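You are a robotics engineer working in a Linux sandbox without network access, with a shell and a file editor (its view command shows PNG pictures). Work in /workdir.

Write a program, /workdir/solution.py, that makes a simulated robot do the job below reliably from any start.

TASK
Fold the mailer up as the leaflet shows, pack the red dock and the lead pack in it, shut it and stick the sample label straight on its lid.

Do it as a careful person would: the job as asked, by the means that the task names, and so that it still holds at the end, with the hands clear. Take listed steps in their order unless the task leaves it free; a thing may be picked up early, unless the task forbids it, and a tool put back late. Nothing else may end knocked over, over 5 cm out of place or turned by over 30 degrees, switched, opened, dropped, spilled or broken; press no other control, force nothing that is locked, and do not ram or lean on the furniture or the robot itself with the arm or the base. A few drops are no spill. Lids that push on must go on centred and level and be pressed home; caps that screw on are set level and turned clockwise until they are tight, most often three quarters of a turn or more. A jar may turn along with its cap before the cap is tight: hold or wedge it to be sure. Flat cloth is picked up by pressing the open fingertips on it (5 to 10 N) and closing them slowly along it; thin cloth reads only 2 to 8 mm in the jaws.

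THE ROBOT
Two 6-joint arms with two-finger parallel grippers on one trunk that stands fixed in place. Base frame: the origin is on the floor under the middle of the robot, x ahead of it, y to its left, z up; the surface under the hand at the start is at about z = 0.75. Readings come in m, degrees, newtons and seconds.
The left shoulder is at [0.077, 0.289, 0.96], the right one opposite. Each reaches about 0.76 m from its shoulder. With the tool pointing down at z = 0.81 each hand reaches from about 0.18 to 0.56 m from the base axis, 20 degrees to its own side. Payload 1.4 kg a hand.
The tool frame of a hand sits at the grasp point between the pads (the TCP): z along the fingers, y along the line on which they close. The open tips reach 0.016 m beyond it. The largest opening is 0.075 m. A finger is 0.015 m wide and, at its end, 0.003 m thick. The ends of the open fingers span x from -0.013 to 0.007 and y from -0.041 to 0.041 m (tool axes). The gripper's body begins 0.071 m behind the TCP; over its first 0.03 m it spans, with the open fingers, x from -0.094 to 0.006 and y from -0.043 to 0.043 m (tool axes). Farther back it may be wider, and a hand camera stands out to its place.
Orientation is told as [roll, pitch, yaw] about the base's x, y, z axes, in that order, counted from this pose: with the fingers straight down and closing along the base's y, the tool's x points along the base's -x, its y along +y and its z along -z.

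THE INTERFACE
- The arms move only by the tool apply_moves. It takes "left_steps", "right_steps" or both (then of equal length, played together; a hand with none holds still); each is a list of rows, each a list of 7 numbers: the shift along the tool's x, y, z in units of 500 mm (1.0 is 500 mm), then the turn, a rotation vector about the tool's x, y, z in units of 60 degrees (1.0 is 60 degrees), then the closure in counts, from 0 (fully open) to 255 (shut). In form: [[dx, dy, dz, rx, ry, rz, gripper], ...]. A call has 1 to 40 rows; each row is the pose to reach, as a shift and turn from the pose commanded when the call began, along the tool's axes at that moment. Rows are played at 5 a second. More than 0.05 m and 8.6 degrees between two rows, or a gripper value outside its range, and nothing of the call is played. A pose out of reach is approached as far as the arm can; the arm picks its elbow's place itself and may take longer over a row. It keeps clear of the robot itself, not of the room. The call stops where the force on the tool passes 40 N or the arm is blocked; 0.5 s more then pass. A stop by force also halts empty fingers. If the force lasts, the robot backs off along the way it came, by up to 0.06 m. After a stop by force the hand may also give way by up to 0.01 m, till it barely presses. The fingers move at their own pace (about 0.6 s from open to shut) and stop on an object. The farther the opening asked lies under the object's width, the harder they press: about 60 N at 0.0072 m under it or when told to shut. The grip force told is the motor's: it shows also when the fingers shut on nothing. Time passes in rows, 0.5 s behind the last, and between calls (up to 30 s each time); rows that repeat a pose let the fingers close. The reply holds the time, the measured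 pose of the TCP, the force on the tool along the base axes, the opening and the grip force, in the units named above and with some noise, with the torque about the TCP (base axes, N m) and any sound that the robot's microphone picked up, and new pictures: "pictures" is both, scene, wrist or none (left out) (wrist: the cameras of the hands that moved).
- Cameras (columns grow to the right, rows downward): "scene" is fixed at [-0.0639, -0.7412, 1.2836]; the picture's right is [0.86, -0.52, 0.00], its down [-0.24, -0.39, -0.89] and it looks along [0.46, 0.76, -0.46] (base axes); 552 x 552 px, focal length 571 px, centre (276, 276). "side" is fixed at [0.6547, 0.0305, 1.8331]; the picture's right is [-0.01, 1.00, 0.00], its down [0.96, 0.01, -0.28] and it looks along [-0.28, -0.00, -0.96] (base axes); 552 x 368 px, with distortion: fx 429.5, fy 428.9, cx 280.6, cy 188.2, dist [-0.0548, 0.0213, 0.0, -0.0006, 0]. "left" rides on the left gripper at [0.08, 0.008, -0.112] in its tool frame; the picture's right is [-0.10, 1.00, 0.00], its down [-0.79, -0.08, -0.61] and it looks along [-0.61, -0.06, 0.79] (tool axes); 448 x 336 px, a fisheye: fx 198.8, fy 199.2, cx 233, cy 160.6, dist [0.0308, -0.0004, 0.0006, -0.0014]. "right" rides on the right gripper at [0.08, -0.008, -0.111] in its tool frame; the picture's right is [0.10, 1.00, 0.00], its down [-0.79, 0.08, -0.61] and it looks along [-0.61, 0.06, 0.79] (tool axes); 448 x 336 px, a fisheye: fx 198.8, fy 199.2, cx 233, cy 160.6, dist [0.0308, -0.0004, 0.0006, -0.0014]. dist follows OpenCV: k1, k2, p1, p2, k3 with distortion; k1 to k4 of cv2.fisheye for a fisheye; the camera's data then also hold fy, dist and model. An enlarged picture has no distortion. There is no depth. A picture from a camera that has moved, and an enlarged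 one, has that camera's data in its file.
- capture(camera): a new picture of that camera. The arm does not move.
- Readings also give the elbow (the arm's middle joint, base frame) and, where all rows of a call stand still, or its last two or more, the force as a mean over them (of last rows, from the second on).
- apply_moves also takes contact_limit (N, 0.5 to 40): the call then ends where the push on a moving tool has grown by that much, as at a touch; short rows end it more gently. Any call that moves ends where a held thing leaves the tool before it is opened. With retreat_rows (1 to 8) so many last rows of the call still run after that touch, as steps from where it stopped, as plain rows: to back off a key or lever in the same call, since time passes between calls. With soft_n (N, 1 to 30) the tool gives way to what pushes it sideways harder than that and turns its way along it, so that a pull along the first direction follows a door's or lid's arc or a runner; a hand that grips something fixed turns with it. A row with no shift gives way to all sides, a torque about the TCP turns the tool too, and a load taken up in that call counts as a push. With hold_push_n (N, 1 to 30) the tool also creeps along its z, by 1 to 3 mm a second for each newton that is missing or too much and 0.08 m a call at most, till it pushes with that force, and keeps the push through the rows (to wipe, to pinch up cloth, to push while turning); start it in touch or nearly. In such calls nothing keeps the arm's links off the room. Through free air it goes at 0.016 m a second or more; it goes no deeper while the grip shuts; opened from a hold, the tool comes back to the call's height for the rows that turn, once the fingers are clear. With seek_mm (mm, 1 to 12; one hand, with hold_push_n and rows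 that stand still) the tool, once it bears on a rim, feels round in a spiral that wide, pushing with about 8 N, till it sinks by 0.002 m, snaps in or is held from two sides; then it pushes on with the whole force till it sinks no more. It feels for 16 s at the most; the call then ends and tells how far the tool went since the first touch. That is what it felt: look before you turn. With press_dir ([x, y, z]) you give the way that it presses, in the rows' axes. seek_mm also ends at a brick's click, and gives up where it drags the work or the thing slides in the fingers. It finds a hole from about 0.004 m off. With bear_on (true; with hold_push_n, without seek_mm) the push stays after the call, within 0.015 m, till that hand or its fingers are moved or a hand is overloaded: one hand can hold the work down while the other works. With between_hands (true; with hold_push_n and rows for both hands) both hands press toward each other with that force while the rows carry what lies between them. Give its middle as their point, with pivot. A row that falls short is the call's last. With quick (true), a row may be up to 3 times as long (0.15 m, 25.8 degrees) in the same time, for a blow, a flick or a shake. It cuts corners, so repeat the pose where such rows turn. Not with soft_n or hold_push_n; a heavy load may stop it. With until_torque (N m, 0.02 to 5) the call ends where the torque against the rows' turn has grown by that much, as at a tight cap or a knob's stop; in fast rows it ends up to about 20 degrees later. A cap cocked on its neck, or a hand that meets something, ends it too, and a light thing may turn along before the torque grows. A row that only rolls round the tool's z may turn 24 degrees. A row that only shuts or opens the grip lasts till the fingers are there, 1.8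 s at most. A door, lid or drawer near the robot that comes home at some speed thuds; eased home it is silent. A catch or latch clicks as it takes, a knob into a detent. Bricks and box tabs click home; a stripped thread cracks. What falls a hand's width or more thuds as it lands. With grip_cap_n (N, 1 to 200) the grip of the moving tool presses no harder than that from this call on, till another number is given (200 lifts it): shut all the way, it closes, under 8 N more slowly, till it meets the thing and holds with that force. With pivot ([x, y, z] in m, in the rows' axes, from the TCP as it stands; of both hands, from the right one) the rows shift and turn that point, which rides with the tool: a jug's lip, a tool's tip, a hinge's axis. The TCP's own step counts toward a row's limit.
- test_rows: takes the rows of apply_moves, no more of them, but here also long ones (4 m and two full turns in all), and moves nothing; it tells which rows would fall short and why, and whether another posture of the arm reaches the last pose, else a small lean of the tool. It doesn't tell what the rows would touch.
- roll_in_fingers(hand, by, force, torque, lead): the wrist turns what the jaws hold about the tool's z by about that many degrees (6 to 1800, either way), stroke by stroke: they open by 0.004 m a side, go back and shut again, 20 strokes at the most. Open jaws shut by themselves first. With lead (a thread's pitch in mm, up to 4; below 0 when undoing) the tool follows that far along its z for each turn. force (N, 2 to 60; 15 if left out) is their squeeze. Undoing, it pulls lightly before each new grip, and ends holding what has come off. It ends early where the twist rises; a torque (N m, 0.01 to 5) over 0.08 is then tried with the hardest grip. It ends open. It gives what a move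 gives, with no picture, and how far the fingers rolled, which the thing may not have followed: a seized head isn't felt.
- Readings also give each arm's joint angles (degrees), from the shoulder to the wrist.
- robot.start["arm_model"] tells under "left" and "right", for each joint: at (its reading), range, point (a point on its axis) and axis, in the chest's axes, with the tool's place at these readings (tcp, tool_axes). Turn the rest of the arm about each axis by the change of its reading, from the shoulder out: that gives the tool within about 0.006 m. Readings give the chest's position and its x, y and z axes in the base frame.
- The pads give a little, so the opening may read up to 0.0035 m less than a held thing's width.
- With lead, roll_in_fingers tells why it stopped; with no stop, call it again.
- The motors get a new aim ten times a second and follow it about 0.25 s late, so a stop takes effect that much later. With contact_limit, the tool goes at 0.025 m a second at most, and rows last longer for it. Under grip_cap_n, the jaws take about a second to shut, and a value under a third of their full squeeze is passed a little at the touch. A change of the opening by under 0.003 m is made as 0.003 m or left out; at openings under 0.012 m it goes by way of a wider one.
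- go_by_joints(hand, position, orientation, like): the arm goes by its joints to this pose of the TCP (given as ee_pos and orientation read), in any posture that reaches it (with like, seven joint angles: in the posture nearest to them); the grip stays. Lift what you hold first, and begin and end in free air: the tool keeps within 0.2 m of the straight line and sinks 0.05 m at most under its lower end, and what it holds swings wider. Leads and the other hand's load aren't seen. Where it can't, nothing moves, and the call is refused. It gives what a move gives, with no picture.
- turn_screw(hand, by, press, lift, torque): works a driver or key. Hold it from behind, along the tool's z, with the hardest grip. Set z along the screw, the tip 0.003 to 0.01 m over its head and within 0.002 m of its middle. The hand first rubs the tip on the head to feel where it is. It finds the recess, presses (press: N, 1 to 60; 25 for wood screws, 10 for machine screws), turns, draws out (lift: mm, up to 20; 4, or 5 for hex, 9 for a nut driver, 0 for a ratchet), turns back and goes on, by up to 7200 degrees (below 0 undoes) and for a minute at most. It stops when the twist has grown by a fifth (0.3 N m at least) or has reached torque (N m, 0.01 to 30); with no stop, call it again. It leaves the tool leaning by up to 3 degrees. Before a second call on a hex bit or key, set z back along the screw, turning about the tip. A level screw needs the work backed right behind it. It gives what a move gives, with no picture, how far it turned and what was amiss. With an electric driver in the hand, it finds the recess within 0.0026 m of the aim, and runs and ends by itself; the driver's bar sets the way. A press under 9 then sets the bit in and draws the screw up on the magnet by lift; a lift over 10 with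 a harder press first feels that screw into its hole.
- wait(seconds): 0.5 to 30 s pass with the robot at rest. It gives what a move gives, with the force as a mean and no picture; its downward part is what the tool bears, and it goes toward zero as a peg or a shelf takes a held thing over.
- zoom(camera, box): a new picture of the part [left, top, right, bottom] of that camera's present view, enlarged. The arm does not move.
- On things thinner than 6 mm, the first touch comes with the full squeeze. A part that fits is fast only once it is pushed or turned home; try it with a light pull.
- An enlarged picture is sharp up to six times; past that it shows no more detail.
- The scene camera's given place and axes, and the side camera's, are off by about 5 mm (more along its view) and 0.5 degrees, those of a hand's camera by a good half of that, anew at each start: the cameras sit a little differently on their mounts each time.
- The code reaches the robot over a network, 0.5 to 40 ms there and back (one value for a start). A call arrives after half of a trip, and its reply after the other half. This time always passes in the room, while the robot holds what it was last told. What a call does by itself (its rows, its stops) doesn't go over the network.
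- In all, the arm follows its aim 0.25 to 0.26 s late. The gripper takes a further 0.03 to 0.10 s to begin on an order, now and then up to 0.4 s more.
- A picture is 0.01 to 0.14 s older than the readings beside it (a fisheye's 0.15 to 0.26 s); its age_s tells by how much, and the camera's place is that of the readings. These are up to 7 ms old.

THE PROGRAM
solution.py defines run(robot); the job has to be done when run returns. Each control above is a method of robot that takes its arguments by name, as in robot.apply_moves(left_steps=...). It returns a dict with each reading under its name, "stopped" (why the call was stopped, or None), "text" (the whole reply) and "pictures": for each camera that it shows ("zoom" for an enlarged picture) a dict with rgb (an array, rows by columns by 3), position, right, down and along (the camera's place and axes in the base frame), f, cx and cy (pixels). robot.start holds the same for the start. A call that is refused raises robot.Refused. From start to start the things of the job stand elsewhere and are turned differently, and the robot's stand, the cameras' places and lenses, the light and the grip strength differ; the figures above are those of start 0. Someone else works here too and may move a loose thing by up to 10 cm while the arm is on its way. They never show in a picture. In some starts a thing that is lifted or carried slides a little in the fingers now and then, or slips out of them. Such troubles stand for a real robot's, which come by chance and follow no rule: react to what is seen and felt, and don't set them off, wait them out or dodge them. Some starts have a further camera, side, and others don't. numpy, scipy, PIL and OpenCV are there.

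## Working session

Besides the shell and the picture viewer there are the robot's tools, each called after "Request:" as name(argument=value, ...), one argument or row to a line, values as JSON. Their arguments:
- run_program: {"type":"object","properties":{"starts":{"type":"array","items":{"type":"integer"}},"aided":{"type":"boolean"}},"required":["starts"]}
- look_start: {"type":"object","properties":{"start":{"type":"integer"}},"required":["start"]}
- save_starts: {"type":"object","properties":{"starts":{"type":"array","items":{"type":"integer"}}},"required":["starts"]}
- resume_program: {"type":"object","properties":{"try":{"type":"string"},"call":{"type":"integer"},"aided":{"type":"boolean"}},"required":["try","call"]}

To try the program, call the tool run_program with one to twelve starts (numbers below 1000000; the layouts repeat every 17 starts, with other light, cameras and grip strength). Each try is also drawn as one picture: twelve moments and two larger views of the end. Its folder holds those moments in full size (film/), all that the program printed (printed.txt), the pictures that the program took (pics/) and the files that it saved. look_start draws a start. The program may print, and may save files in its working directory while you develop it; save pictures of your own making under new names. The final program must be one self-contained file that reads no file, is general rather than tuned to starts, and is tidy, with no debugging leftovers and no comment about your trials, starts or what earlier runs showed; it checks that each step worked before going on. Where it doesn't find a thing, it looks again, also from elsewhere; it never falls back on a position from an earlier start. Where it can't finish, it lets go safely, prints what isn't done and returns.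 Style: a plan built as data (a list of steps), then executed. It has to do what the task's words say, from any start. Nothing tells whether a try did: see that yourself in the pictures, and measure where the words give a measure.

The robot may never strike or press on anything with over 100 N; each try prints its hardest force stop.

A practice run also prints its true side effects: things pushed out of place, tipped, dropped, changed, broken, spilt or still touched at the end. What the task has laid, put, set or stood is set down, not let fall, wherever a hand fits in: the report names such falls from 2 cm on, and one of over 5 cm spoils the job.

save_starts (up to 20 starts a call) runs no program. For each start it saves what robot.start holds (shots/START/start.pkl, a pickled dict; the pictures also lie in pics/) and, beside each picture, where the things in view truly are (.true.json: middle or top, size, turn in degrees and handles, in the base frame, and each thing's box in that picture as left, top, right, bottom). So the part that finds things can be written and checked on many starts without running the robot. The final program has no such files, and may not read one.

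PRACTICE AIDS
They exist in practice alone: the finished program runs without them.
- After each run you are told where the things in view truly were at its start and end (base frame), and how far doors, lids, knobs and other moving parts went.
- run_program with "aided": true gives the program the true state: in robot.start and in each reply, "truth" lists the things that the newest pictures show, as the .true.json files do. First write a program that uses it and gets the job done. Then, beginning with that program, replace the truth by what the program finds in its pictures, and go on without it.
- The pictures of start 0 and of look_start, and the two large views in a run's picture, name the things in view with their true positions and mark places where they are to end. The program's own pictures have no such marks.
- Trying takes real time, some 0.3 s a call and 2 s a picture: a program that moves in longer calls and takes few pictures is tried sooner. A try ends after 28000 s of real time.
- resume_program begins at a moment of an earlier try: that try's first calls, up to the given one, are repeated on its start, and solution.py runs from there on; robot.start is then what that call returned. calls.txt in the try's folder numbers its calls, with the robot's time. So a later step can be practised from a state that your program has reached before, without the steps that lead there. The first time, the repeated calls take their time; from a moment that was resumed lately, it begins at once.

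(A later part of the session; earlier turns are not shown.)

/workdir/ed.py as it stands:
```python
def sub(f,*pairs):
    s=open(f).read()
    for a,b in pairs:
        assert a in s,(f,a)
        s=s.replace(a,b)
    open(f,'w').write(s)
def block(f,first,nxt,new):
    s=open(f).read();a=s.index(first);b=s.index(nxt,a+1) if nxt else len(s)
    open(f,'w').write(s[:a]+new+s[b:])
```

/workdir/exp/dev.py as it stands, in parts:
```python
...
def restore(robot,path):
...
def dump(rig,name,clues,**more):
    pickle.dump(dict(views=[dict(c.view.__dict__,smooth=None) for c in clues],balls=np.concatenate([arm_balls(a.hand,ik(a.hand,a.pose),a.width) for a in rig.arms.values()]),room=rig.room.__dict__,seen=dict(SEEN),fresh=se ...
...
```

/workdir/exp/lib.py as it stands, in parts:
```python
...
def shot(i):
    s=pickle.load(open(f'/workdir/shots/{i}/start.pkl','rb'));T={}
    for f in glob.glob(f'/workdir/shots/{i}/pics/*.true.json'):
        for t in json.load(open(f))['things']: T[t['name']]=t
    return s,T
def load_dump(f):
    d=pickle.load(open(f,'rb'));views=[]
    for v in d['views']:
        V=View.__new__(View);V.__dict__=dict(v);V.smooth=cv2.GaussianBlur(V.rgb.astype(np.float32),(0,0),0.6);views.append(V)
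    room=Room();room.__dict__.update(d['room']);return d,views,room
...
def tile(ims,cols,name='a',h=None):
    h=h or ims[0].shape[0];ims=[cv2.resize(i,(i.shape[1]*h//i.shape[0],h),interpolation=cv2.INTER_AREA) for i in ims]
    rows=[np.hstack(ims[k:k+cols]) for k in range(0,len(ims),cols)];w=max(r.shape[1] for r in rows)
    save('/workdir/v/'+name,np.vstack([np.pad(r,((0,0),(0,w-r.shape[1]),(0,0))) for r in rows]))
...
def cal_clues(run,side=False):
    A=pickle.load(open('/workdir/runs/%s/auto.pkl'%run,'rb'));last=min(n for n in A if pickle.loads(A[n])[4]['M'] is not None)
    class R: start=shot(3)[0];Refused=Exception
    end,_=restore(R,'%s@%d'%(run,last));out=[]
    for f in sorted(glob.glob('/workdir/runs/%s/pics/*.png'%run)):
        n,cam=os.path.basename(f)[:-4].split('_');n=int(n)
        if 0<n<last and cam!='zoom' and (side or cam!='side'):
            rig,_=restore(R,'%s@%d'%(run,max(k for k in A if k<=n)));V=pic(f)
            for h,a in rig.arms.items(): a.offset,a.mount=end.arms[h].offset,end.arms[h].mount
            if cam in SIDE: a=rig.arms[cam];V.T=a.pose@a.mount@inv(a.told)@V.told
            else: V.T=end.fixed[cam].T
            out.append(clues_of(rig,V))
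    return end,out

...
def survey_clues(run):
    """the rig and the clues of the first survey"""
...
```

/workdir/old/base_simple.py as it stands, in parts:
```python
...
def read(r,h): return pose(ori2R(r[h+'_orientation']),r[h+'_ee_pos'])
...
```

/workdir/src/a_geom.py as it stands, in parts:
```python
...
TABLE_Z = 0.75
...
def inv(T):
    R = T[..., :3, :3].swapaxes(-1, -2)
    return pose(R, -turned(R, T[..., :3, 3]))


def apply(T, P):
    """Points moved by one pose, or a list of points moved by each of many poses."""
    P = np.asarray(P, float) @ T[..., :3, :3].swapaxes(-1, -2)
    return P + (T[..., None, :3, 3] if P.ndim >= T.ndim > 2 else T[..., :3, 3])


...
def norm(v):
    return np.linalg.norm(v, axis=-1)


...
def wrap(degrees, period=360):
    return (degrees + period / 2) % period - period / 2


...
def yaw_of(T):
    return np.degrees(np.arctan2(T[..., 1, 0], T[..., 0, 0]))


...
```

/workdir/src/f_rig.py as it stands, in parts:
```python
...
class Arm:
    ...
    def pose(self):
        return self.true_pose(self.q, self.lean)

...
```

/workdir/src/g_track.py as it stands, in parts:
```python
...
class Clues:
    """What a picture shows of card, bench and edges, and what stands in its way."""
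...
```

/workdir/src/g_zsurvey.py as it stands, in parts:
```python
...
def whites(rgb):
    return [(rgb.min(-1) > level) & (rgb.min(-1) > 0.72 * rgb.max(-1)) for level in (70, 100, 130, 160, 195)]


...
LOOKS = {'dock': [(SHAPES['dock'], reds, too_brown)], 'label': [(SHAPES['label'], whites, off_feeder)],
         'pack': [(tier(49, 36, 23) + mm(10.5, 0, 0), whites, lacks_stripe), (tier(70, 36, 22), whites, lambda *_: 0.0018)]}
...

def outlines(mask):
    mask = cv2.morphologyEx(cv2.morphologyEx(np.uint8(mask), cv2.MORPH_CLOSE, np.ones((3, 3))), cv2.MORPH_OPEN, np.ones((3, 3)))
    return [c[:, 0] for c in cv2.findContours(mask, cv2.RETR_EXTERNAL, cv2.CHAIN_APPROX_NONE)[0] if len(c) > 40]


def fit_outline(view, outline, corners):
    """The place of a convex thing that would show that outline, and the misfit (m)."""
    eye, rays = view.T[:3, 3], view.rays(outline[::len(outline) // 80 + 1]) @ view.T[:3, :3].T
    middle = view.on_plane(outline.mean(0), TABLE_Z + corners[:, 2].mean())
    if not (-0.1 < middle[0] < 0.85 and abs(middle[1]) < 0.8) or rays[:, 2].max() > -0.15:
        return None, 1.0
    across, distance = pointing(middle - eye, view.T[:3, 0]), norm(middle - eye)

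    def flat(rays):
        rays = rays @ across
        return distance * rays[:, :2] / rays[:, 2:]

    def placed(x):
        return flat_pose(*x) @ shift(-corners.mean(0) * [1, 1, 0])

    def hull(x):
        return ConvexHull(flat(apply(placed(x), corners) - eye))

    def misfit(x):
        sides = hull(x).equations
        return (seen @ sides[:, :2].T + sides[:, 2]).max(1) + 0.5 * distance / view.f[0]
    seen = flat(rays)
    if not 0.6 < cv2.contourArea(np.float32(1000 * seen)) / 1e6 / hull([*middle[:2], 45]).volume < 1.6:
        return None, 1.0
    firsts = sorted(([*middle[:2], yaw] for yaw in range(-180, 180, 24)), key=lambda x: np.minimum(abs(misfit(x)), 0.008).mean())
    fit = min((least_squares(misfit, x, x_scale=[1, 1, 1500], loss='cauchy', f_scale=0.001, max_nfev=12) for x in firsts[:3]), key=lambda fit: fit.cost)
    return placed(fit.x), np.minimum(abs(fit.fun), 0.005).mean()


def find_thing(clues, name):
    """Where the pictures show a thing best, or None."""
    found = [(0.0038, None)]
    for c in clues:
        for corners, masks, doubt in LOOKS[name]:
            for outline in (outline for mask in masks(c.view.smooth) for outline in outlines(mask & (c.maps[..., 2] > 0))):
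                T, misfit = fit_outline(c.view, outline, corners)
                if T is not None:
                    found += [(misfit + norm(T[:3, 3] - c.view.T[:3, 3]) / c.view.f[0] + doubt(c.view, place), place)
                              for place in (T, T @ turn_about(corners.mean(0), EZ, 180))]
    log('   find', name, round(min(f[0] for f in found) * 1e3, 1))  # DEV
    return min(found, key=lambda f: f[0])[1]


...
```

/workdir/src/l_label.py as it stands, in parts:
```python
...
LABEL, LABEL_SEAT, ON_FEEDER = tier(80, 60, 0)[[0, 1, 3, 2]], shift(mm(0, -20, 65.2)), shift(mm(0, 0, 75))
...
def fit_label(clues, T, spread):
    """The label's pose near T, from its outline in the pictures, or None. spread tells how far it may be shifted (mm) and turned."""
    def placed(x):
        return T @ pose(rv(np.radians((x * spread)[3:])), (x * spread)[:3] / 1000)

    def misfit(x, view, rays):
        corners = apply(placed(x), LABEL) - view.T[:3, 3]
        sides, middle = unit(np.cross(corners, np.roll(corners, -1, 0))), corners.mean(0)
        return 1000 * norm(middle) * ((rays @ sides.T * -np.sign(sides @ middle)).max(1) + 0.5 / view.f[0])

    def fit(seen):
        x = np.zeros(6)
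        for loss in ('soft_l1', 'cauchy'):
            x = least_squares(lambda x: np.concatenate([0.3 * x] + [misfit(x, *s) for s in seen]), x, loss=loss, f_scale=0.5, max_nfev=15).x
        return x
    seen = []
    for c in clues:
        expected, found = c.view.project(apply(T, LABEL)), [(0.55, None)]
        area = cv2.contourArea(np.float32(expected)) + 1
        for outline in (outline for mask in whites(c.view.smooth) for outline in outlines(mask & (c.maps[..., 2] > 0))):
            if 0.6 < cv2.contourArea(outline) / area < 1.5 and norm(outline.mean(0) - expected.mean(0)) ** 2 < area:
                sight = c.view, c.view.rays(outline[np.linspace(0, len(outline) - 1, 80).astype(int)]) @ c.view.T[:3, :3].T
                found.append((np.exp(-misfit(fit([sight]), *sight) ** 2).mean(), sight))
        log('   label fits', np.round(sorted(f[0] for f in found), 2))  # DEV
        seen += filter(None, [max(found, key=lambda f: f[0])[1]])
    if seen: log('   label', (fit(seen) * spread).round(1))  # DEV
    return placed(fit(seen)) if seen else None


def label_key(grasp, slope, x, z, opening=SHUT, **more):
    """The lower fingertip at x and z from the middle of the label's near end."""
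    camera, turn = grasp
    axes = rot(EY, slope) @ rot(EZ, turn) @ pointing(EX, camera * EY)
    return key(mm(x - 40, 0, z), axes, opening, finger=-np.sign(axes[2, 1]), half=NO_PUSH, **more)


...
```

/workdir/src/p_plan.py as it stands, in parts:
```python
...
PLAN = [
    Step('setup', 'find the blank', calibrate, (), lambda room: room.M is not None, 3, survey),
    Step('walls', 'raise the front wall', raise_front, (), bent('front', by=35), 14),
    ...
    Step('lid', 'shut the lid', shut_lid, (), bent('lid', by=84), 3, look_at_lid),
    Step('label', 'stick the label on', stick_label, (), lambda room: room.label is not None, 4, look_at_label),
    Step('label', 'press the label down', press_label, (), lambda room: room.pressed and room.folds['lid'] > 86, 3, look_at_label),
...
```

Request:
run_program(
  starts=[1,3,4,5,10,6],
  aided=true,
)

```text
start 1: the program ran to its end; ended at 90 s after 82 calls; force stops 0; side effects: sample label is still touched; picture: runs/082_start1/film.png
truly, at the start (base frame, m): mailer middle [0.475, 0.033, 0.751], turned -146.0 degrees; red dock middle [0.435, -0.323, 0.778], turned 87.0 degrees; mailer inside top [0.477, 0.03, 0.752], turned -146.0 degrees; lead pack middle [0.342, -0.313, 0.764], turned 81.0 degrees; sample label middle [0.56, 0.38, 0.825], turned -138.0 degrees; mailer right inner wall middle [0.324, -0.067, 0.751], turned to -0.0 degrees (shut 90.0, open 0.0); mailer right front ear middle [0.346, 0.045, 0.751], turned to -0.0 degrees (shut 90.0, open 0.0); mailer right wall top middle [0.352, -0.049, 0.751], turned to -0.0 degrees (shut 90.0, open 0.0); mailer front wall middle [0.429, 0.102, 0.751], turned to 0.0 degrees (shut 90.0, open 0.0); mailer right outer wall middle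 [0.381, -0.029, 0.751], turned to -0.0 degrees (shut 90.0, open 0.0); mailer right back ear middle [0.436, -0.09, 0.751], turned to 0.0 degrees (shut 90.0, open 0.0); mailer left front ear middle [0.513, 0.157, 0.751], turned to -0.0 degrees (shut 90.0, open 0.0); mailer right lid wing middle [0.487, -0.158, 0.751], turned to 0.0 degrees (shut 90.0, open 0.0); sample tray middle [0.39, -0.318, 0.756], turned 84.0 degrees; mailer left outer wall middle [0.568, 0.096, 0.751], turned to -0.0 degrees (shut 90.0, open 0.0); mailer back wall middle [0.521, -0.036, 0.751], turned to -0.0 degrees (shut 90.0, open 0.0)
truly, at the end (base frame, m): mailer middle [0.475, 0.033, 0.751], turned -146.0 degrees; red dock middle [0.435, -0.323, 0.778], turned 87.0 degrees; mailer inside top [0.477, 0.03, 0.752], turned -146.0 degrees; lead pack middle [0.342, -0.313, 0.764], turned 81.0 degrees; sample label middle [0.37, 0.133, 0.893], turned -105.0 degrees; mailer front wall middle [0.429, 0.102, 0.751], turned to 0.0 degrees (shut 90.0, open 0.0); mailer right front ear middle [0.346, 0.045, 0.751], turned to -0.0 degrees (shut 90.0, open 0.0); sample tray middle [0.39, -0.318, 0.756], turned 84.0 degrees; mailer left front ear middle [0.513, 0.157, 0.751], turned to -0.0 degrees (shut 90.0, open 0.0); mailer right outer wall middle [0.381, -0.029, 0.751], turned to -0.0 degrees (shut 90.0, open 0.0); mailer right wall top middle [0.352, -0.049, 0.751], turned to -0.0 degrees (shut 90.0, open 0.0); mailer right inner wall middle [0.324, -0.067, 0.751], turned to -0.0 degrees (shut 90.0, open 0.0); mailer left outer wall middle [0.568, 0.096, 0.751], turned to -0.0 degrees (shut 90.0, open 0.0); mailer right lid wing middle [0.487, -0.158, 0.751], turned to 0.0 degrees (shut 90.0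, open 0.0); mailer right back ear middle [0.436, -0.09, 0.751], turned to 0.0 degrees (shut 90.0, open 0.0); mailer back wall middle [0.521, -0.036, 0.751], turned to -0.0 degrees (shut 90.0, open 0.0)
truly, parts that move: mailer right inner wall turns from 90 (shut) to 0 (open) degrees: -0 at the start, -0 to -0 on the way, -0 at the end; mailer right front ear turns from 90 (shut) to 0 (open) degrees: -0 at the start, -0 to -0 on the way, -0 at the end; mailer right wall top turns from 90 (shut) to 0 (open) degrees: -0 at the start, -0 to -0 on the way, -0 at the end; mailer front wall turns from 90 (shut) to 0 (open) degrees: 0 at the start, 0 to 0 on the way, 0 at the end; mailer right outer wall turns from 90 (shut) to 0 (open) degrees: -0 at the start, -0 to -0 on the way, -0 at the end; mailer right back ear turns from 90 (shut) to 0 (open) degrees: 0 at the start, 0 to 0 on the way, 0 at the end; mailer left front ear turns from 90 (shut) to 0 (open) degrees: -0 at the start, -0 to -0 on the way, -0 at the end; mailer right lid wing turns from 90 (shut) to 0 (open) degrees: 0 at the start, 0 to 0 on the way, 0 at the end

start 3: the program ran to its end; ended at 87 s after 80 calls; force stops 0; side effects: sample label is still touched; picture: runs/082_start3/film.png
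truly, at the start (base frame, m): mailer middle [0.385, 0.051, 0.751], turned -93.0 degrees; red dock middle [0.487, -0.235, 0.778], turned 164.0 degrees; mailer inside top [0.389, 0.05, 0.752], turned -93.0 degrees; lead pack middle [0.457, -0.323, 0.764], turned 158.0 degrees; sample label middle [0.351, 0.412, 0.825], turned -112.0 degrees; mailer left front ear middle [0.31, 0.156, 0.751], turned to -0.0 degrees (shut 90.0, open 0.0); mailer front wall middle [0.303, 0.055, 0.751], turned to 0.0 degrees (shut 90.0, open 0.0); mailer left outer wall middle [0.391, 0.163, 0.751], turned to -0.0 degrees (shut 90.0, open 0.0); mailer left wall top middle [0.393, 0.198, 0.751], turned to -0.0 degrees (shut 90.0, open 0.0); mailer left inner wall middle [0.395, 0.231, 0.751], turned to -0.0 degrees (shut 90.0, open 0.0); mailer right front ear middle [0.298, -0.046, 0.751], turned to -0.0 degrees (shut 90.0, open 0.0); mailer left back ear middle [0.472, 0.147, 0.751], turned to 0.0 degrees (shut 90.0, open 0.0); mailer back wall middle [0.468, 0.046, 0.751], turned to -0.0 degrees (shut 90.0, open 0.0); mailer right outer wall middle [0.379, -0.062, 0.751], turned to -0.0 degrees (shut 90.0, open 0.0); mailer right wall top middle [0.377, -0.097, 0.751], turned to -0.0 degrees (shut 90.0, open 0.0); mailer right back ear middle [0.461, -0.055, 0.751], turned to 0.0 degrees (shut 90.0, open 0.0)
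truly, at the end (base frame, m): mailer middle [0.385, 0.051, 0.751], turned -93.0 degrees; red dock middle [0.487, -0.235, 0.778], turned 164.0 degrees; mailer inside top [0.389, 0.05, 0.752], turned -93.0 degrees; lead pack middle [0.457, -0.323, 0.764], turned 158.0 degrees; sample label middle [0.371, 0.128, 0.903], turned -104.0 degrees; mailer left front ear middle [0.31, 0.156, 0.751], turned to -0.0 degrees (shut 90.0, open 0.0); mailer left outer wall middle [0.391, 0.163, 0.751], turned to -0.0 degrees (shut 90.0, open 0.0); mailer left wall top middle [0.393, 0.198, 0.751], turned to -0.0 degrees (shut 90.0, open 0.0); mailer front wall middle [0.303, 0.055, 0.751], turned to 0.0 degrees (shut 90.0, open 0.0); mailer left inner wall middle [0.395, 0.231, 0.751], turned to -0.0 degrees (shut 90.0, open 0.0); mailer left back ear middle [0.472, 0.147, 0.751], turned to 0.0 degrees (shut 90.0, open 0.0); mailer back wall middle [0.468, 0.046, 0.751], turned to -0.0 degrees (shut 90.0, open 0.0); mailer right front ear middle [0.298, -0.046, 0.751], turned to -0.0 degrees (shut 90.0, open 0.0); mailer right inner wall middle [0.375, -0.13, 0.751], turned to -0.0 degrees (shut 90.0, open 0.0); mailer right outer wall middle [0.379, -0.062, 0.751], turned to -0.0 degrees (shut 90.0, open 0.0); sample tray middle [0.473, -0.277, 0.756], turned 161.0 degrees
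truly, parts that move: mailer left front ear turns from 90 (shut) to 0 (open) degrees: -0 at the start, -0 to -0 on the way, -0 at the end; mailer front wall turns from 90 (shut) to 0 (open) degrees: 0 at the start, 0 to 0 on the way, 0 at the end; mailer left outer wall turns from 90 (shut) to 0 (open) degrees: -0 at the start, -0 to -0 on the way, -0 at the end; mailer left wall top turns from 90 (shut) to 0 (open) degrees: -0 at the start, -0 to -0 on the way, -0 at the end; mailer left inner wall turns from 90 (shut) to 0 (open) degrees: -0 at the start, -0 to -0 on the way, -0 at the end; mailer right front ear turns from 90 (shut) to 0 (open) degrees: -0 at the start, -0 to -0 on the way, -0 at the end; mailer left back ear turns from 90 (shut) to 0 (open) degrees: 0 at the start, 0 to 0 on the way, 0 at the end; mailer back wall turns from 90 (shut) to 0 (open) degrees: -0 at the start, -0 to -0 on the way, -0 at the end

start 4: the program ran to its end; ended at 88 s after 83 calls; force stops 0; side effects: sample label is still touched; picture: runs/082_start4/film.png
truly, at the start (base frame, m): mailer middle [0.376, 0.038, 0.751], turned -108.0 degrees; red dock middle [0.389, -0.326, 0.778], turned 6.0 degrees; mailer inside top [0.38, 0.037, 0.752], turned -108.0 degrees; lead pack middle [0.385, -0.233, 0.764], turned 0.0 degrees; sample label middle [0.297, 0.415, 0.825], turned -99.0 degrees; mailer right inner wall middle [0.32, -0.134, 0.751], turned to -0.0 degrees (shut 90.0, open 0.0); mailer front wall middle [0.298, 0.064, 0.751], turned to 0.0 degrees (shut 90.0, open 0.0); mailer right wall top middle [0.33, -0.102, 0.751], turned to -0.0 degrees (shut 90.0, open 0.0); mailer left front ear middle [0.331, 0.159, 0.751], turned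 to -0.0 degrees (shut 90.0, open 0.0); mailer right outer wall middle [0.341, -0.069, 0.751], turned to -0.0 degrees (shut 90.0, open 0.0); mailer left outer wall middle [0.412, 0.145, 0.751], turned to -0.0 degrees (shut 90.0, open 0.0); mailer right front ear middle [0.268, -0.032, 0.751], turned to -0.0 degrees (shut 90.0, open 0.0); mailer right back ear middle [0.422, -0.083, 0.751], turned to 0.0 degrees (shut 90.0, open 0.0); mailer left wall top middle [0.423, 0.178, 0.751], turned to -0.0 degrees (shut 90.0, open 0.0); sample tray middle [0.387, -0.281, 0.756], turned 3.0 degrees; mailer left inner wall middle [0.433, 0.21, 0.751], turned to -0.0 degrees (shut 90.0, open 0.0)
truly, at the end (base frame, m): mailer middle [0.376, 0.038, 0.751], turned -108.0 degrees; red dock middle [0.389, -0.326, 0.778], turned 6.0 degrees; mailer inside top [0.38, 0.037, 0.752], turned -108.0 degrees; lead pack middle [0.385, -0.233, 0.764], turned 0.0 degrees; sample label middle [0.364, 0.153, 0.901], turned -93.0 degrees; mailer left front ear middle [0.331, 0.159, 0.751], turned to -0.0 degrees (shut 90.0, open 0.0); mailer left outer wall middle [0.412, 0.145, 0.751], turned to -0.0 degrees (shut 90.0, open 0.0); mailer left wall top middle [0.423, 0.178, 0.751], turned to -0.0 degrees (shut 90.0, open 0.0); mailer front wall middle [0.298, 0.064, 0.751], turned to 0.0 degrees (shut 90.0, open 0.0); mailer left inner wall middle [0.433, 0.21, 0.751], turned to -0.0 degrees (shut 90.0, open 0.0); sample tray middle [0.387, -0.281, 0.756], turned 3.0 degrees; mailer left back ear middle [0.485, 0.108, 0.751], turned to 0.0 degrees (shut 90.0, open 0.0); mailer right inner wall middle [0.32, -0.134, 0.751], turned to -0.0 degrees (shut 90.0, open 0.0); mailer back wall middle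 [0.455, 0.012, 0.751], turned to -0.0 degrees (shut 90.0, open 0.0); mailer right front ear middle [0.268, -0.032, 0.751], turned to -0.0 degrees (shut 90.0, open 0.0); mailer right wall top middle [0.33, -0.102, 0.751], turned to -0.0 degrees (shut 90.0, open 0.0)
truly, parts that move: mailer right inner wall turns from 90 (shut) to 0 (open) degrees: -0 at the start, -0 to -0 on the way, -0 at the end; mailer front wall turns from 90 (shut) to 0 (open) degrees: 0 at the start, 0 to 0 on the way, 0 at the end; mailer right wall top turns from 90 (shut) to 0 (open) degrees: -0 at the start, -0 to -0 on the way, -0 at the end; mailer left front ear turns from 90 (shut) to 0 (open) degrees: -0 at the start, -0 to -0 on the way, -0 at the end; mailer right outer wall turns from 90 (shut) to 0 (open) degrees: -0 at the start, -0 to -0 on the way, -0 at the end; mailer left outer wall turns from 90 (shut) to 0 (open) degrees: -0 at the start, -0 to -0 on the way, -0 at the end; mailer right front ear turns from 90 (shut) to 0 (open) degrees: -0 at the start, -0 to -0 on the way, -0 at the end; mailer right back ear turns from 90 (shut) to 0 (open) degrees: 0 at the start, 0 to 0 on the way, 0 at the end

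start 5: the program ran to its end; ended at 69 s after 45 calls; force stops 0; side effects: none; picture: runs/082_start5/film.png
truly, at the start (base frame, m): mailer middle [0.398, 0.147, 0.751], turned -76.0 degrees; red dock middle [0.532, -0.17, 0.779], turned -2.0 degrees; mailer inside top [0.402, 0.148, 0.752], turned -76.0 degrees; lead pack middle [0.539, -0.077, 0.765], turned -8.0 degrees; sample label middle [0.277, 0.476, 0.825], turned -60.0 degrees; mailer left front ear middle [0.296, 0.225, 0.751], turned to -0.0 degrees (shut 90.0, open 0.0); mailer left outer wall middle [0.372, 0.256, 0.751], turned to -0.0 degrees (shut 90.0, open 0.0); mailer left wall top middle [0.364, 0.29, 0.751], turned to -0.0 degrees (shut 90.0, open 0.0); mailer front wall middle [0.318, 0.127, 0.751], turned to -0.0 degrees (shut 90.0, open 0.0); mailer left inner wall middle [0.356, 0.322, 0.751], turned to -0.0 degrees (shut 90.0, open 0.0); mailer left back ear middle [0.454, 0.264, 0.751], turned to -0.0 degrees (shut 90.0, open 0.0); mailer back wall middle [0.479, 0.166, 0.751], turned to 0.0 degrees (shut 90.0, open 0.0); mailer right front ear middle [0.343, 0.029, 0.751], turned to -0.0 degrees (shut 90.0, open 0.0); mailer right outer wall middle [0.425, 0.037, 0.751], turned to 0.1 degrees (shut 90.0, open 0.0); mailer left lid wing middle [0.536, 0.279, 0.751], turned to 0.0 degrees (shut 90.0, open 0.0); label feeder middle [0.314, 0.498, 0.787], turned -60.0 degrees
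truly, at the end (base frame, m): mailer middle [0.398, 0.147, 0.751], turned -76.0 degrees; red dock middle [0.532, -0.17, 0.779], turned -2.0 degrees; mailer inside top [0.402, 0.148, 0.752], turned -76.0 degrees; lead pack middle [0.539, -0.077, 0.765], turned -8.0 degrees; sample label middle [0.277, 0.476, 0.825], turned -60.0 degrees; label feeder middle [0.314, 0.498, 0.787], turned -60.0 degrees; mailer left inner wall middle [0.356, 0.322, 0.751], turned to -0.0 degrees (shut 90.0, open 0.0); mailer left wall top middle [0.364, 0.29, 0.751], turned to -0.0 degrees (shut 90.0, open 0.0); mailer left front ear middle [0.296, 0.225, 0.751], turned to -0.0 degrees (shut 90.0, open 0.0); mailer left outer wall middle [0.372, 0.256, 0.751], turned to -0.0 degrees (shut 90.0, open 0.0); mailer left back ear middle [0.454, 0.264, 0.751], turned to -0.0 degrees (shut 90.0, open 0.0); mailer front wall middle [0.318, 0.127, 0.751], turned to -0.0 degrees (shut 90.0, open 0.0); sample tray middle [0.535, -0.125, 0.757], turned -5.0 degrees; mailer right inner wall middle [0.441, -0.029, 0.751], turned to -0.1 degrees (shut 90.0, open 0.0); mailer left lid wing middle [0.536, 0.279, 0.751], turned to 0.0 degrees (shut 90.0, open 0.0); mailer right front ear middle [0.343, 0.029, 0.751], turned to -0.0 degrees (shut 90.0, open 0.0)
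truly, parts that move: mailer left front ear turns from 90 (shut) to 0 (open) degrees: -0 at the start, -0 to -0 on the way, -0 at the end; mailer left outer wall turns from 90 (shut) to 0 (open) degrees: -0 at the start, -0 to -0 on the way, -0 at the end; mailer left wall top turns from 90 (shut) to 0 (open) degrees: -0 at the start, -0 to -0 on the way, -0 at the end; mailer front wall turns from 90 (shut) to 0 (open) degrees: -0 at the start, -0 to -0 on the way, -0 at the end; mailer left inner wall turns from 90 (shut) to 0 (open) degrees: -0 at the start, -0 to -0 on the way, -0 at the end; mailer left back ear turns from 90 (shut) to 0 (open) degrees: -0 at the start, -0 to -0 on the way, -0 at the end; mailer back wall turns from 90 (shut) to 0 (open) degrees: 0 at the start, 0 to 0 on the way, 0 at the end; mailer right front ear turns from 90 (shut) to 0 (open) degrees: -0 at the start, -0 to -0 on the way, -0 at the end

start 10: the program ran to its end; ended at 95 s after 87 calls; force stops 0; side effects: sample label is still touched; picture: runs/082_start10/film.png
truly, at the start (base frame, m): mailer middle [0.288, 0.114, 0.751], turned -62.0 degrees; red dock middle [0.484, -0.221, 0.778], turned 28.0 degrees; mailer inside top [0.291, 0.116, 0.752], turned -62.0 degrees; lead pack middle [0.445, -0.137, 0.764], turned 22.0 degrees; sample label middle [0.218, 0.475, 0.825], turned -91.0 degrees; mailer left back ear middle [0.312, 0.241, 0.751], turned to 0.0 degrees (shut 90.0, open 0.0); mailer back wall middle [0.361, 0.153, 0.751], turned to -0.0 degrees (shut 90.0, open 0.0); mailer right inner wall middle [0.373, -0.046, 0.751], turned to -0.0 degrees (shut 90.0, open 0.0); mailer right wall top middle [0.357, -0.016, 0.751],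 turned to -0.0 degrees (shut 90.0, open 0.0); mailer left lid wing middle [0.389, 0.277, 0.751], turned to 0.0 degrees (shut 90.0, open 0.0); mailer right front ear middle [0.264, -0.013, 0.751], turned to -0.0 degrees (shut 90.0, open 0.0); mailer lid middle [0.434, 0.191, 0.751], turned to -0.0 degrees (shut 90.0, open 0.0); mailer left outer wall middle [0.235, 0.214, 0.751], turned to -0.0 degrees (shut 90.0, open 0.0); mailer right outer wall middle [0.341, 0.014, 0.751], turned to -0.0 degrees (shut 90.0, open 0.0); mailer left wall top middle [0.219, 0.244, 0.751], turned to -0.0 degrees (shut 90.0, open 0.0); mailer left inner wall middle [0.203, 0.273, 0.751], turned to -0.0 degrees (shut 90.0, open 0.0)
truly, at the end (base frame, m): mailer middle [0.288, 0.114, 0.751], turned -62.0 degrees; red dock middle [0.484, -0.221, 0.778], turned 28.0 degrees; mailer inside top [0.291, 0.116, 0.752], turned -62.0 degrees; lead pack middle [0.445, -0.137, 0.764], turned 22.0 degrees; sample label middle [0.38, 0.145, 0.898], turned -90.0 degrees; mailer back wall middle [0.361, 0.153, 0.751], turned to -0.0 degrees (shut 90.0, open 0.0); mailer lid middle [0.434, 0.191, 0.751], turned to -0.0 degrees (shut 90.0, open 0.0); mailer right back ear middle [0.407, 0.063, 0.751], turned to 0.0 degrees (shut 90.0, open 0.0); mailer left back ear middle [0.312, 0.241, 0.751], turned to 0.0 degrees (shut 90.0, open 0.0); mailer right lid wing middle [0.479, 0.106, 0.751], turned to 0.0 degrees (shut 90.0, open 0.0); mailer right outer wall middle [0.341, 0.014, 0.751], turned to -0.0 degrees (shut 90.0, open 0.0); mailer left lid wing middle [0.389, 0.277, 0.751], turned to 0.0 degrees (shut 90.0, open 0.0); mailer left outer wall middle [0.235, 0.214, 0.751], turned to -0.0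 degrees (shut 90.0, open 0.0); mailer front wall middle [0.215, 0.075, 0.751], turned to 0.0 degrees (shut 90.0, open 0.0); mailer right wall top middle [0.357, -0.016, 0.751], turned to -0.0 degrees (shut 90.0, open 0.0); mailer tuck flap middle [0.503, 0.228, 0.751], turned to -0.0 degrees (shut 90.0, open 0.0)
truly, parts that move: mailer left back ear turns from 90 (shut) to 0 (open) degrees: 0 at the start, 0 to 0 on the way, 0 at the end; mailer back wall turns from 90 (shut) to 0 (open) degrees: -0 at the start, -0 to -0 on the way, -0 at the end; mailer right inner wall turns from 90 (shut) to 0 (open) degrees: -0 at the start, -0 to -0 on the way, -0 at the end; mailer right wall top turns from 90 (shut) to 0 (open) degrees: -0 at the start, -0 to -0 on the way, -0 at the end; mailer left lid wing turns from 90 (shut) to 0 (open) degrees: 0 at the start, 0 to 0 on the way, 0 at the end; mailer right front ear turns from 90 (shut) to 0 (open) degrees: -0 at the start, -0 to -0 on the way, -0 at the end; mailer lid turns from 90 (shut) to 0 (open) degrees: -0 at the start, -0 to -0 on the way, -0 at the end; mailer left outer wall turns from 90 (shut) to 0 (open) degrees: -0 at the start, -0 to -0 on the way, -0 at the end

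start 6: the program ran to its end; ended at 89 s after 83 calls; force stops 0; side effects: sample label is still touched; picture: runs/082_start6/film.png
truly, at the start (base frame, m): mailer middle [0.362, 0.04, 0.751], turned -59.0 degrees; red dock middle [0.366, -0.193, 0.778], turned -153.0 degrees; mailer inside top [0.366, 0.042, 0.752], turned -59.0 degrees; lead pack middle [0.404, -0.278, 0.764], turned -159.0 degrees; sample label middle [0.334, 0.44, 0.825], turned -112.0 degrees; mailer right front ear middle [0.345, -0.089, 0.751], turned to -0.0 degrees (shut 90.0, open 0.0); mailer front wall middle [0.292, -0.003, 0.751], turned to 0.0 degrees (shut 90.0, open 0.0); mailer right outer wall middle [0.421, -0.057, 0.751], turned to -0.0 degrees (shut 90.0, open 0.0); mailer right wall top middle [0.438, -0.087, 0.751], turned to -0.0 degrees (shut 90.0, open 0.0); sample tray middle [0.384, -0.234, 0.756], turned -156.0 degrees; mailer left outer wall middle [0.304, 0.136, 0.751], turned to -0.0 degrees (shut 90.0, open 0.0); mailer right inner wall middle [0.455, -0.116, 0.751], turned to -0.0 degrees (shut 90.0, open 0.0); mailer left wall top middle [0.287, 0.166, 0.751], turned to -0.0 degrees (shut 90.0, open 0.0); mailer left inner wall middle [0.269, 0.195, 0.751], turned to -0.0 degrees (shut 90.0, open 0.0); mailer left back ear middle [0.38, 0.168, 0.751], turned to 0.0 degrees (shut 90.0, open 0.0); mailer left front ear middle [0.241, 0.084, 0.751], turned to -0.0 degrees (shut 90.0, open 0.0)
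truly, at the end (base frame, m): mailer middle [0.362, 0.04, 0.751], turned -59.0 degrees; red dock middle [0.366, -0.193, 0.778], turned -153.0 degrees; mailer inside top [0.366, 0.042, 0.752], turned -59.0 degrees; lead pack middle [0.404, -0.278, 0.764], turned -159.0 degrees; sample label middle [0.394, 0.129, 0.896], turned -100.0 degrees; mailer left back ear middle [0.38, 0.168, 0.751], turned to 0.0 degrees (shut 90.0, open 0.0); mailer left outer wall middle [0.304, 0.136, 0.751], turned to -0.0 degrees (shut 90.0, open 0.0); mailer back wall middle [0.434, 0.082, 0.751], turned to -0.0 degrees (shut 90.0, open 0.0); mailer left wall top middle [0.287, 0.166, 0.751], turned to -0.0 degrees (shut 90.0, open 0.0); mailer left lid wing middle [0.455, 0.207, 0.751], turned to 0.0 degrees (shut 90.0, open 0.0); mailer left inner wall middle [0.269, 0.195, 0.751], turned to -0.0 degrees (shut 90.0, open 0.0); mailer lid middle [0.504, 0.124, 0.751], turned to -0.0 degrees (shut 90.0, open 0.0); mailer left front ear middle [0.241, 0.084, 0.751], turned to -0.0 degrees (shut 90.0, open 0.0); sample tray middle [0.384, -0.234, 0.756], turned -156.0 degrees; mailer front wall middle [0.292, -0.003, 0.751], turned to 0.0 degrees (shut 90.0, open 0.0); mailer right back ear middle [0.484, -0.005, 0.751], turned to 0.0 degrees (shut 90.0, open 0.0)
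truly, parts that move: mailer right front ear turns from 90 (shut) to 0 (open) degrees: -0 at the start, -0 to -0 on the way, -0 at the end; mailer front wall turns from 90 (shut) to 0 (open) degrees: 0 at the start, 0 to 0 on the way, 0 at the end; mailer right outer wall turns from 90 (shut) to 0 (open) degrees: -0 at the start, -0 to -0 on the way, -0 at the end; mailer right wall top turns from 90 (shut) to 0 (open) degrees: -0 at the start, -0 to -0 on the way, -0 at the end; mailer left outer wall turns from 90 (shut) to 0 (open) degrees: -0 at the start, -0 to -0 on the way, -0 at the end; mailer right inner wall turns from 90 (shut) to 0 (open) degrees: -0 at the start, -0 to -0 on the way, -0 at the end; mailer left wall top turns from 90 (shut) to 0 (open) degrees: -0 at the start, -0 to -0 on the way, -0 at the end; mailer left inner wall turns from 90 (shut) to 0 (open) degrees: -0 at the start, -0 to -0 on the way, -0 at the end
```

```bash
cd /workdir
for s in 1 3 4 5 6 10; do echo "$s: $(grep 'plan\|rror\|TROUBLE\|^cal' runs/082_start$s/log.txt | cut -c1-60 | tr '\n' ';')"; done; cat > /tmp/t2.py <<'EOF'
exec(open('/workdir/exp/lib.py').read())
ims=[]
for s in (1,3,4,6,10):
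    F=sorted(glob.glob('runs/082_start%d/f*_side.png'%s));G=sorted(glob.glob('runs/082_start%d/f*_scene.png'%s))
    ims+=[cv2.imread(f)[...,::-1] for f in (G[2],G[4],G[7],'runs/082_start%d/z_scene.png'%s,'runs/082_start%d/z_side.png'%s)]
tile(ims,5,h=215)
EOF
rm -f v/a.png; python3 /tmp/t2.py
```

```text
1: cal 12 2 0.8447349246017534 [np.int64(0), np.int64(0)];   plan left (-1, 15) 70 0.0 [0.];
3: cal 12 2 0.6909056809364881 [np.int64(0), np.int64(0)];   plan left (-1, 15) 58 0.05 [0.9];
4: cal 12 2 0.7183481138203051 [np.int64(0), np.int64(0)];   plan left (-1, 0) 70 0.0 [0.];
5: cal 12 2 0.6046369430147505 [np.int64(0), np.int64(0)];   plan left (1, 0) 70 0.03 [0.2];
6: cal 12 2 0.6096986266916001 [np.int64(0), np.int64(0)];   plan left (-1, 0) 70 0.0 [0.];
10: cal 12 2 0.6484032876548295 [np.int64(0), np.int64(0)];   plan left (-1, -15) 70 0.29 [0.5];
```

View /workdir/v/a.png

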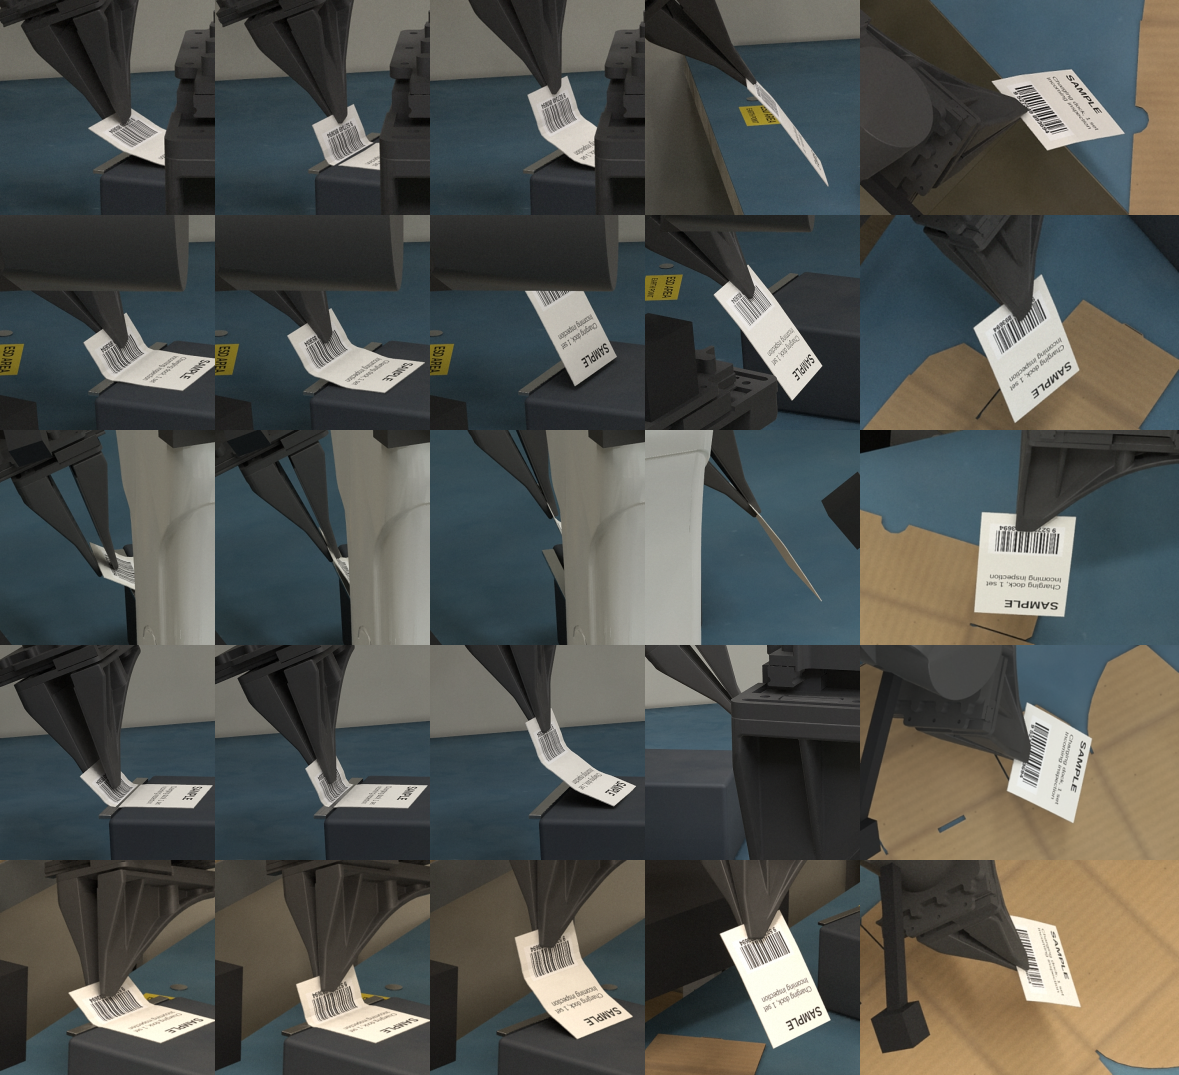

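```bash
cd /workdir && tail -5 runs/082_start5/log.txt | cut -c1-150; cat > /tmp/t2.py <<'EOF'
exec(open('/workdir/exp/lib.py').read())
class R: start=shot(3)[0];Refused=Exception
for s,c in ((1,[.37,.133,.893]),(3,[.371,.128,.903]),(4,[.364,.153,.901]),(6,[.394,.129,.896]),(10,[.38,.145,.898])):
    A=pickle.load(open('runs/082_start%d/auto.pkl'%s,'rb'));rig,_=restore(R,'082_start%d@%d'%(s,max(A)));a=rig.left
    L=pose(a.pose[:3,:3]@label_key(a.load[1],0,0,0)['axes'].T,a.pose[:3,3]);w=L[:3,1]
    print(s,'expected yaw',round(np.degrees(np.arctan2(-w[1],-w[0]))),'centre in the hand',(apply(inv(L),c)*1e3).round())
EOF
python3 /tmp/t2.py
```

```text
    rig.move(self.arm, self.poses()[part], self.openings[part], self.pushes[part], steps, 5.0)
  File "solution.py", line 708, in move
    raise Trouble('the %s hand cannot reach %s' % (arm.hand, np.round(poses[-1, :3, 3], 2)))
<run_path>.Trouble: the left hand cannot reach [0.18 0.5  1.  ]

1 expected yaw -107 centre in the hand [27.  0. -4.]
3 expected yaw -104 centre in the hand [24. -4.  2.]
4 expected yaw -96 centre in the hand [20. 14. -7.]
6 expected yaw -96 centre in the hand [41. -8. 15.]
10 expected yaw -90 centre in the hand [29.  5.  3.]
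```

```bash
cd /workdir && grep -v '^  File\|^    [a-z]' runs/082_start5/log.txt | tail -9 | cut -c1-150; cat > /tmp/t2.py <<'EOF'
exec(open('/workdir/exp/lib.py').read())
f=sorted(glob.glob('runs/082_start5/close*.pkl'))[-1];d,V,room=load_dump(f)
tile([v.rgb for v in V],2,h=336)
EOF
rm -f v/a.png; python3 /tmp/t2.py
```

```text
   plan left (1, 0) 70 0.03 [0.2]
   find label 3.4
   close [-1.3  0.8] -0.1
   label fits [0.22 0.29 0.55]
   label fits [0.18 0.42 0.55 1.  ]
   label [-69.8  77.5 167.   28.1  55.8   4.9]
l(rig);rig.flush();snap(rig)
<run_path>.Trouble: the left hand cannot reach [0.18 0.5  1.  ]
```

View /workdir/v/a.png

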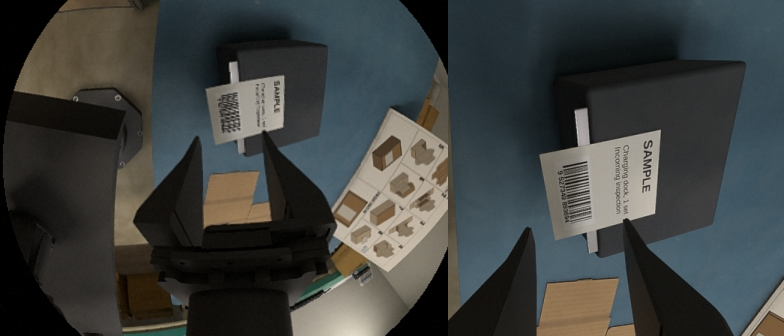

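```bash
cd /workdir && cat > /tmp/e8.py <<'EOF'
from ed import *
f='src/g_zsurvey.py'
block(f,'def outlines(mask):','def fit_outline','''def outlines(clue, masks):
    """The outlines of what the masks pick out of a picture, without strips of under a centimetre."""
    view, found = clue.view, []
    strip = 2 * max(1, round(0.0045 * view.f[0] / (view.T[2, 3] - TABLE_Z - 0.05))) + 1
    for mask in masks(view.smooth):
        mask = cv2.morphologyEx(np.uint8(mask & (clue.maps[..., 2] > 0)), cv2.MORPH_CLOSE, np.ones((3, 3)))
        cv2.drawContours(mask, cv2.findContours(mask, cv2.RETR_EXTERNAL, cv2.CHAIN_APPROX_NONE)[0], -1, 1, cv2.FILLED)
        mask = cv2.morphologyEx(mask, cv2.MORPH_OPEN, cv2.getStructuringElement(cv2.MORPH_ELLIPSE if strip > 3 else cv2.MORPH_RECT, (strip, strip)))
        found += [c[:, 0] for c in cv2.findContours(mask, cv2.RETR_EXTERNAL, cv2.CHAIN_APPROX_NONE)[0] if len(c) > 40]
    return found


''')
sub(f,("for outline in (outline for mask in masks(c.view.smooth) for outline in outlines(mask & (c.maps[..., 2] > 0))):","for outline in outlines(c, masks):"))
sub('src/l_label.py',("for outline in (outline for mask in whites(c.view.smooth) for outline in outlines(mask & (c.maps[..., 2] > 0))):","for outline in outlines(c, whites):"),
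("return 1000 * norm(middle) * (","return 1000 * norm(T[:3, 3] - view.T[:3, 3]) * ("))
EOF
cat > exp/t_close.py <<'EOF'
# all close-up dumps and surveys: what is found
exec(open('/workdir/exp/lib.py').read())
out=[];log=lambda *a:out.append(a)
R={}
for f in sorted(glob.glob('/workdir/runs/08[12]*/close*.pkl')):
    d,V,room=load_dump(f);C=[Clues(v,d['balls'],[]) for v in V];name={'pack the pack':'pack','pack the dock':'dock'}.get(d['step'],'label' if d['step'] in('','find the blank','stick the label on') and 'label' in room.places else None)
    if name: out.clear();T=find_thing(C,name);R[f[14:]]=(name,out[-1][2],None if T is None else (*(T[:2,3]*1e3).round(1),round(yaw_of(T),1)))
    if name=='label' and T is not None or 'label' in d['step'] and not name:
        out.clear();T=fit_label(C,*((T@ON_FEEDER,(6,6,5,1,1,5)) if name else (room.M@LABEL_SEAT,(15,15,2,1,3,15))));R[f[14:]+'fit']=('fit',float(max(out[0][1][-1],out[1][1][-1])),None if T is None else (*(T[:3,3]*1e3).round(1),round(yaw_of(T),1)))
for run in sorted(os.listdir('/workdir/runs')):
    if run.startswith('081'):
        rig,C=survey_clues(run);C=[c for c in C if c.cam!='side']
        for name in LOOKS: out.clear();T=find_thing(C,name);R[run+name]=(name,out[-1][2],None if T is None else (*(T[:2,3]*1e3).round(1),round(yaw_of(T),1)))
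if len(sys.argv)>1: pickle.dump(R,open('/tmp/close_old.pkl','wb'))
else:
    O=pickle.load(open('/tmp/close_old.pkl','rb'));print(len(R))
    for k in R:
        a,b=O.get(k,('',0,None)),R[k]
        if a[2] is None or b[2] is None or abs(wrap(np.subtract(a[2],b[2]),180)).max()>1.5+3*('close' not in k): print(k,a[0],a[1],a[2] and np.array(a[2]),'->',b[1],b[2] and np.array(b[2]))
EOF
python3 exp/t_close.py save; PYTHONPATH=. python3 /tmp/e8.py; python3 exp/t_close.py
```

```text
116
081_start46/close_503.pkl dock 2.8 [ 568.8 -205.9  160.3] -> 1.4 [ 564.1 -200.6  166. ]
081_start46/close_512.pkl dock 3.8 None -> 3.8 None
081_start46/close_515.pkl dock 0.4 [ 561.3 -203.9  172.6] -> 0.3 [ 560.7 -203.4  168.1]
081_start46/close_594.pklfit fit 1.0 [432.1 482.  827.3   4.7] -> 0.85 [436.8 481.6 823.4   4.6]
081_start46/close_640.pklfit fit 0.98 [359.5 156.5 817.4 -49.1] -> 0.97 [359.3 156.9 819.2 -49. ]
081_start47/close_561.pkl dock 3.8 None -> 3.8 None
081_start47/close_564.pkl dock 3.3 [ 357.6 -313.8   20.6] -> 3.8 None
081_start47/close_573.pkl dock 3.8 None -> 3.8 None
081_start47/close_581.pkl dock 3.8 None -> 3.8 None
081_start47/close_584.pkl dock 1.5 [ 360.2 -303.2   18.9] -> 1.6 [ 360.8 -303.3   22.3]
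081_start47/close_593.pkl dock 3.8 None -> 3.8 None
081_start47/close_613.pkl dock 3.8 [ 369.2 -295.7  114.1] -> 3.8 None
081_start48/close_588.pkl dock 3.8 None -> 3.8 None
081_start48/close_591.pkl dock 0.5 [ 522.4 -247.6 -110.4] -> 0.2 [ 521.5 -247.9 -114.7]
081_start48/close_611.pkl dock 0.7 [415.5  95.7 -23.9] -> 0.7 [419.9  95.9 157.3]
081_start52/close_527.pkl dock 0.5 [525.5 -23.1 -25.3] -> 0.5 [528.9 -23.7 155.3]
081_start52/close_611.pklfit fit 0.55 None -> 0.55 None
081_start52/close_619.pklfit fit 0.55 None -> 0.55 None
081_start52/close_627.pklfit fit 0.55 None -> 0.55 None
081_start52/close_635.pklfit fit 0.55 None -> 0.55 None
081_start54/close_613.pklfit fit 0.99 [395.6 -17.5 817.3 -28.8] -> 0.97 [396.2 -17.6 815.1 -28.9]
081_start54/close_629.pklfit fit 0.99 [398.  -14.9 816.3 -28.6] -> 0.97 [398.8 -15.1 813.5 -28.6]
082_start1/close_045.pklfit fit 0.98 [572.7 365.7 817.9 -48.9] -> 0.94 [575.  366.1 815.5 -49.3]
082_start5/close_045.pklfit fit 1.0 [191.5 507.9 992.   56.3] -> 0.74 [290.9 475.3 824.6  29.8]
081_start49pack pack 3.8 None -> 3.8 None
081_start50label label 3.8 None -> 3.8 None
081_start50pack pack 3.8 None -> 3.8 None
081_start53label label 2.8 [546.2 185.5 -21.2] -> 2.9 [533.6 192.  -19.9]
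081_start56pack pack 3.8 None -> 3.8 None
```

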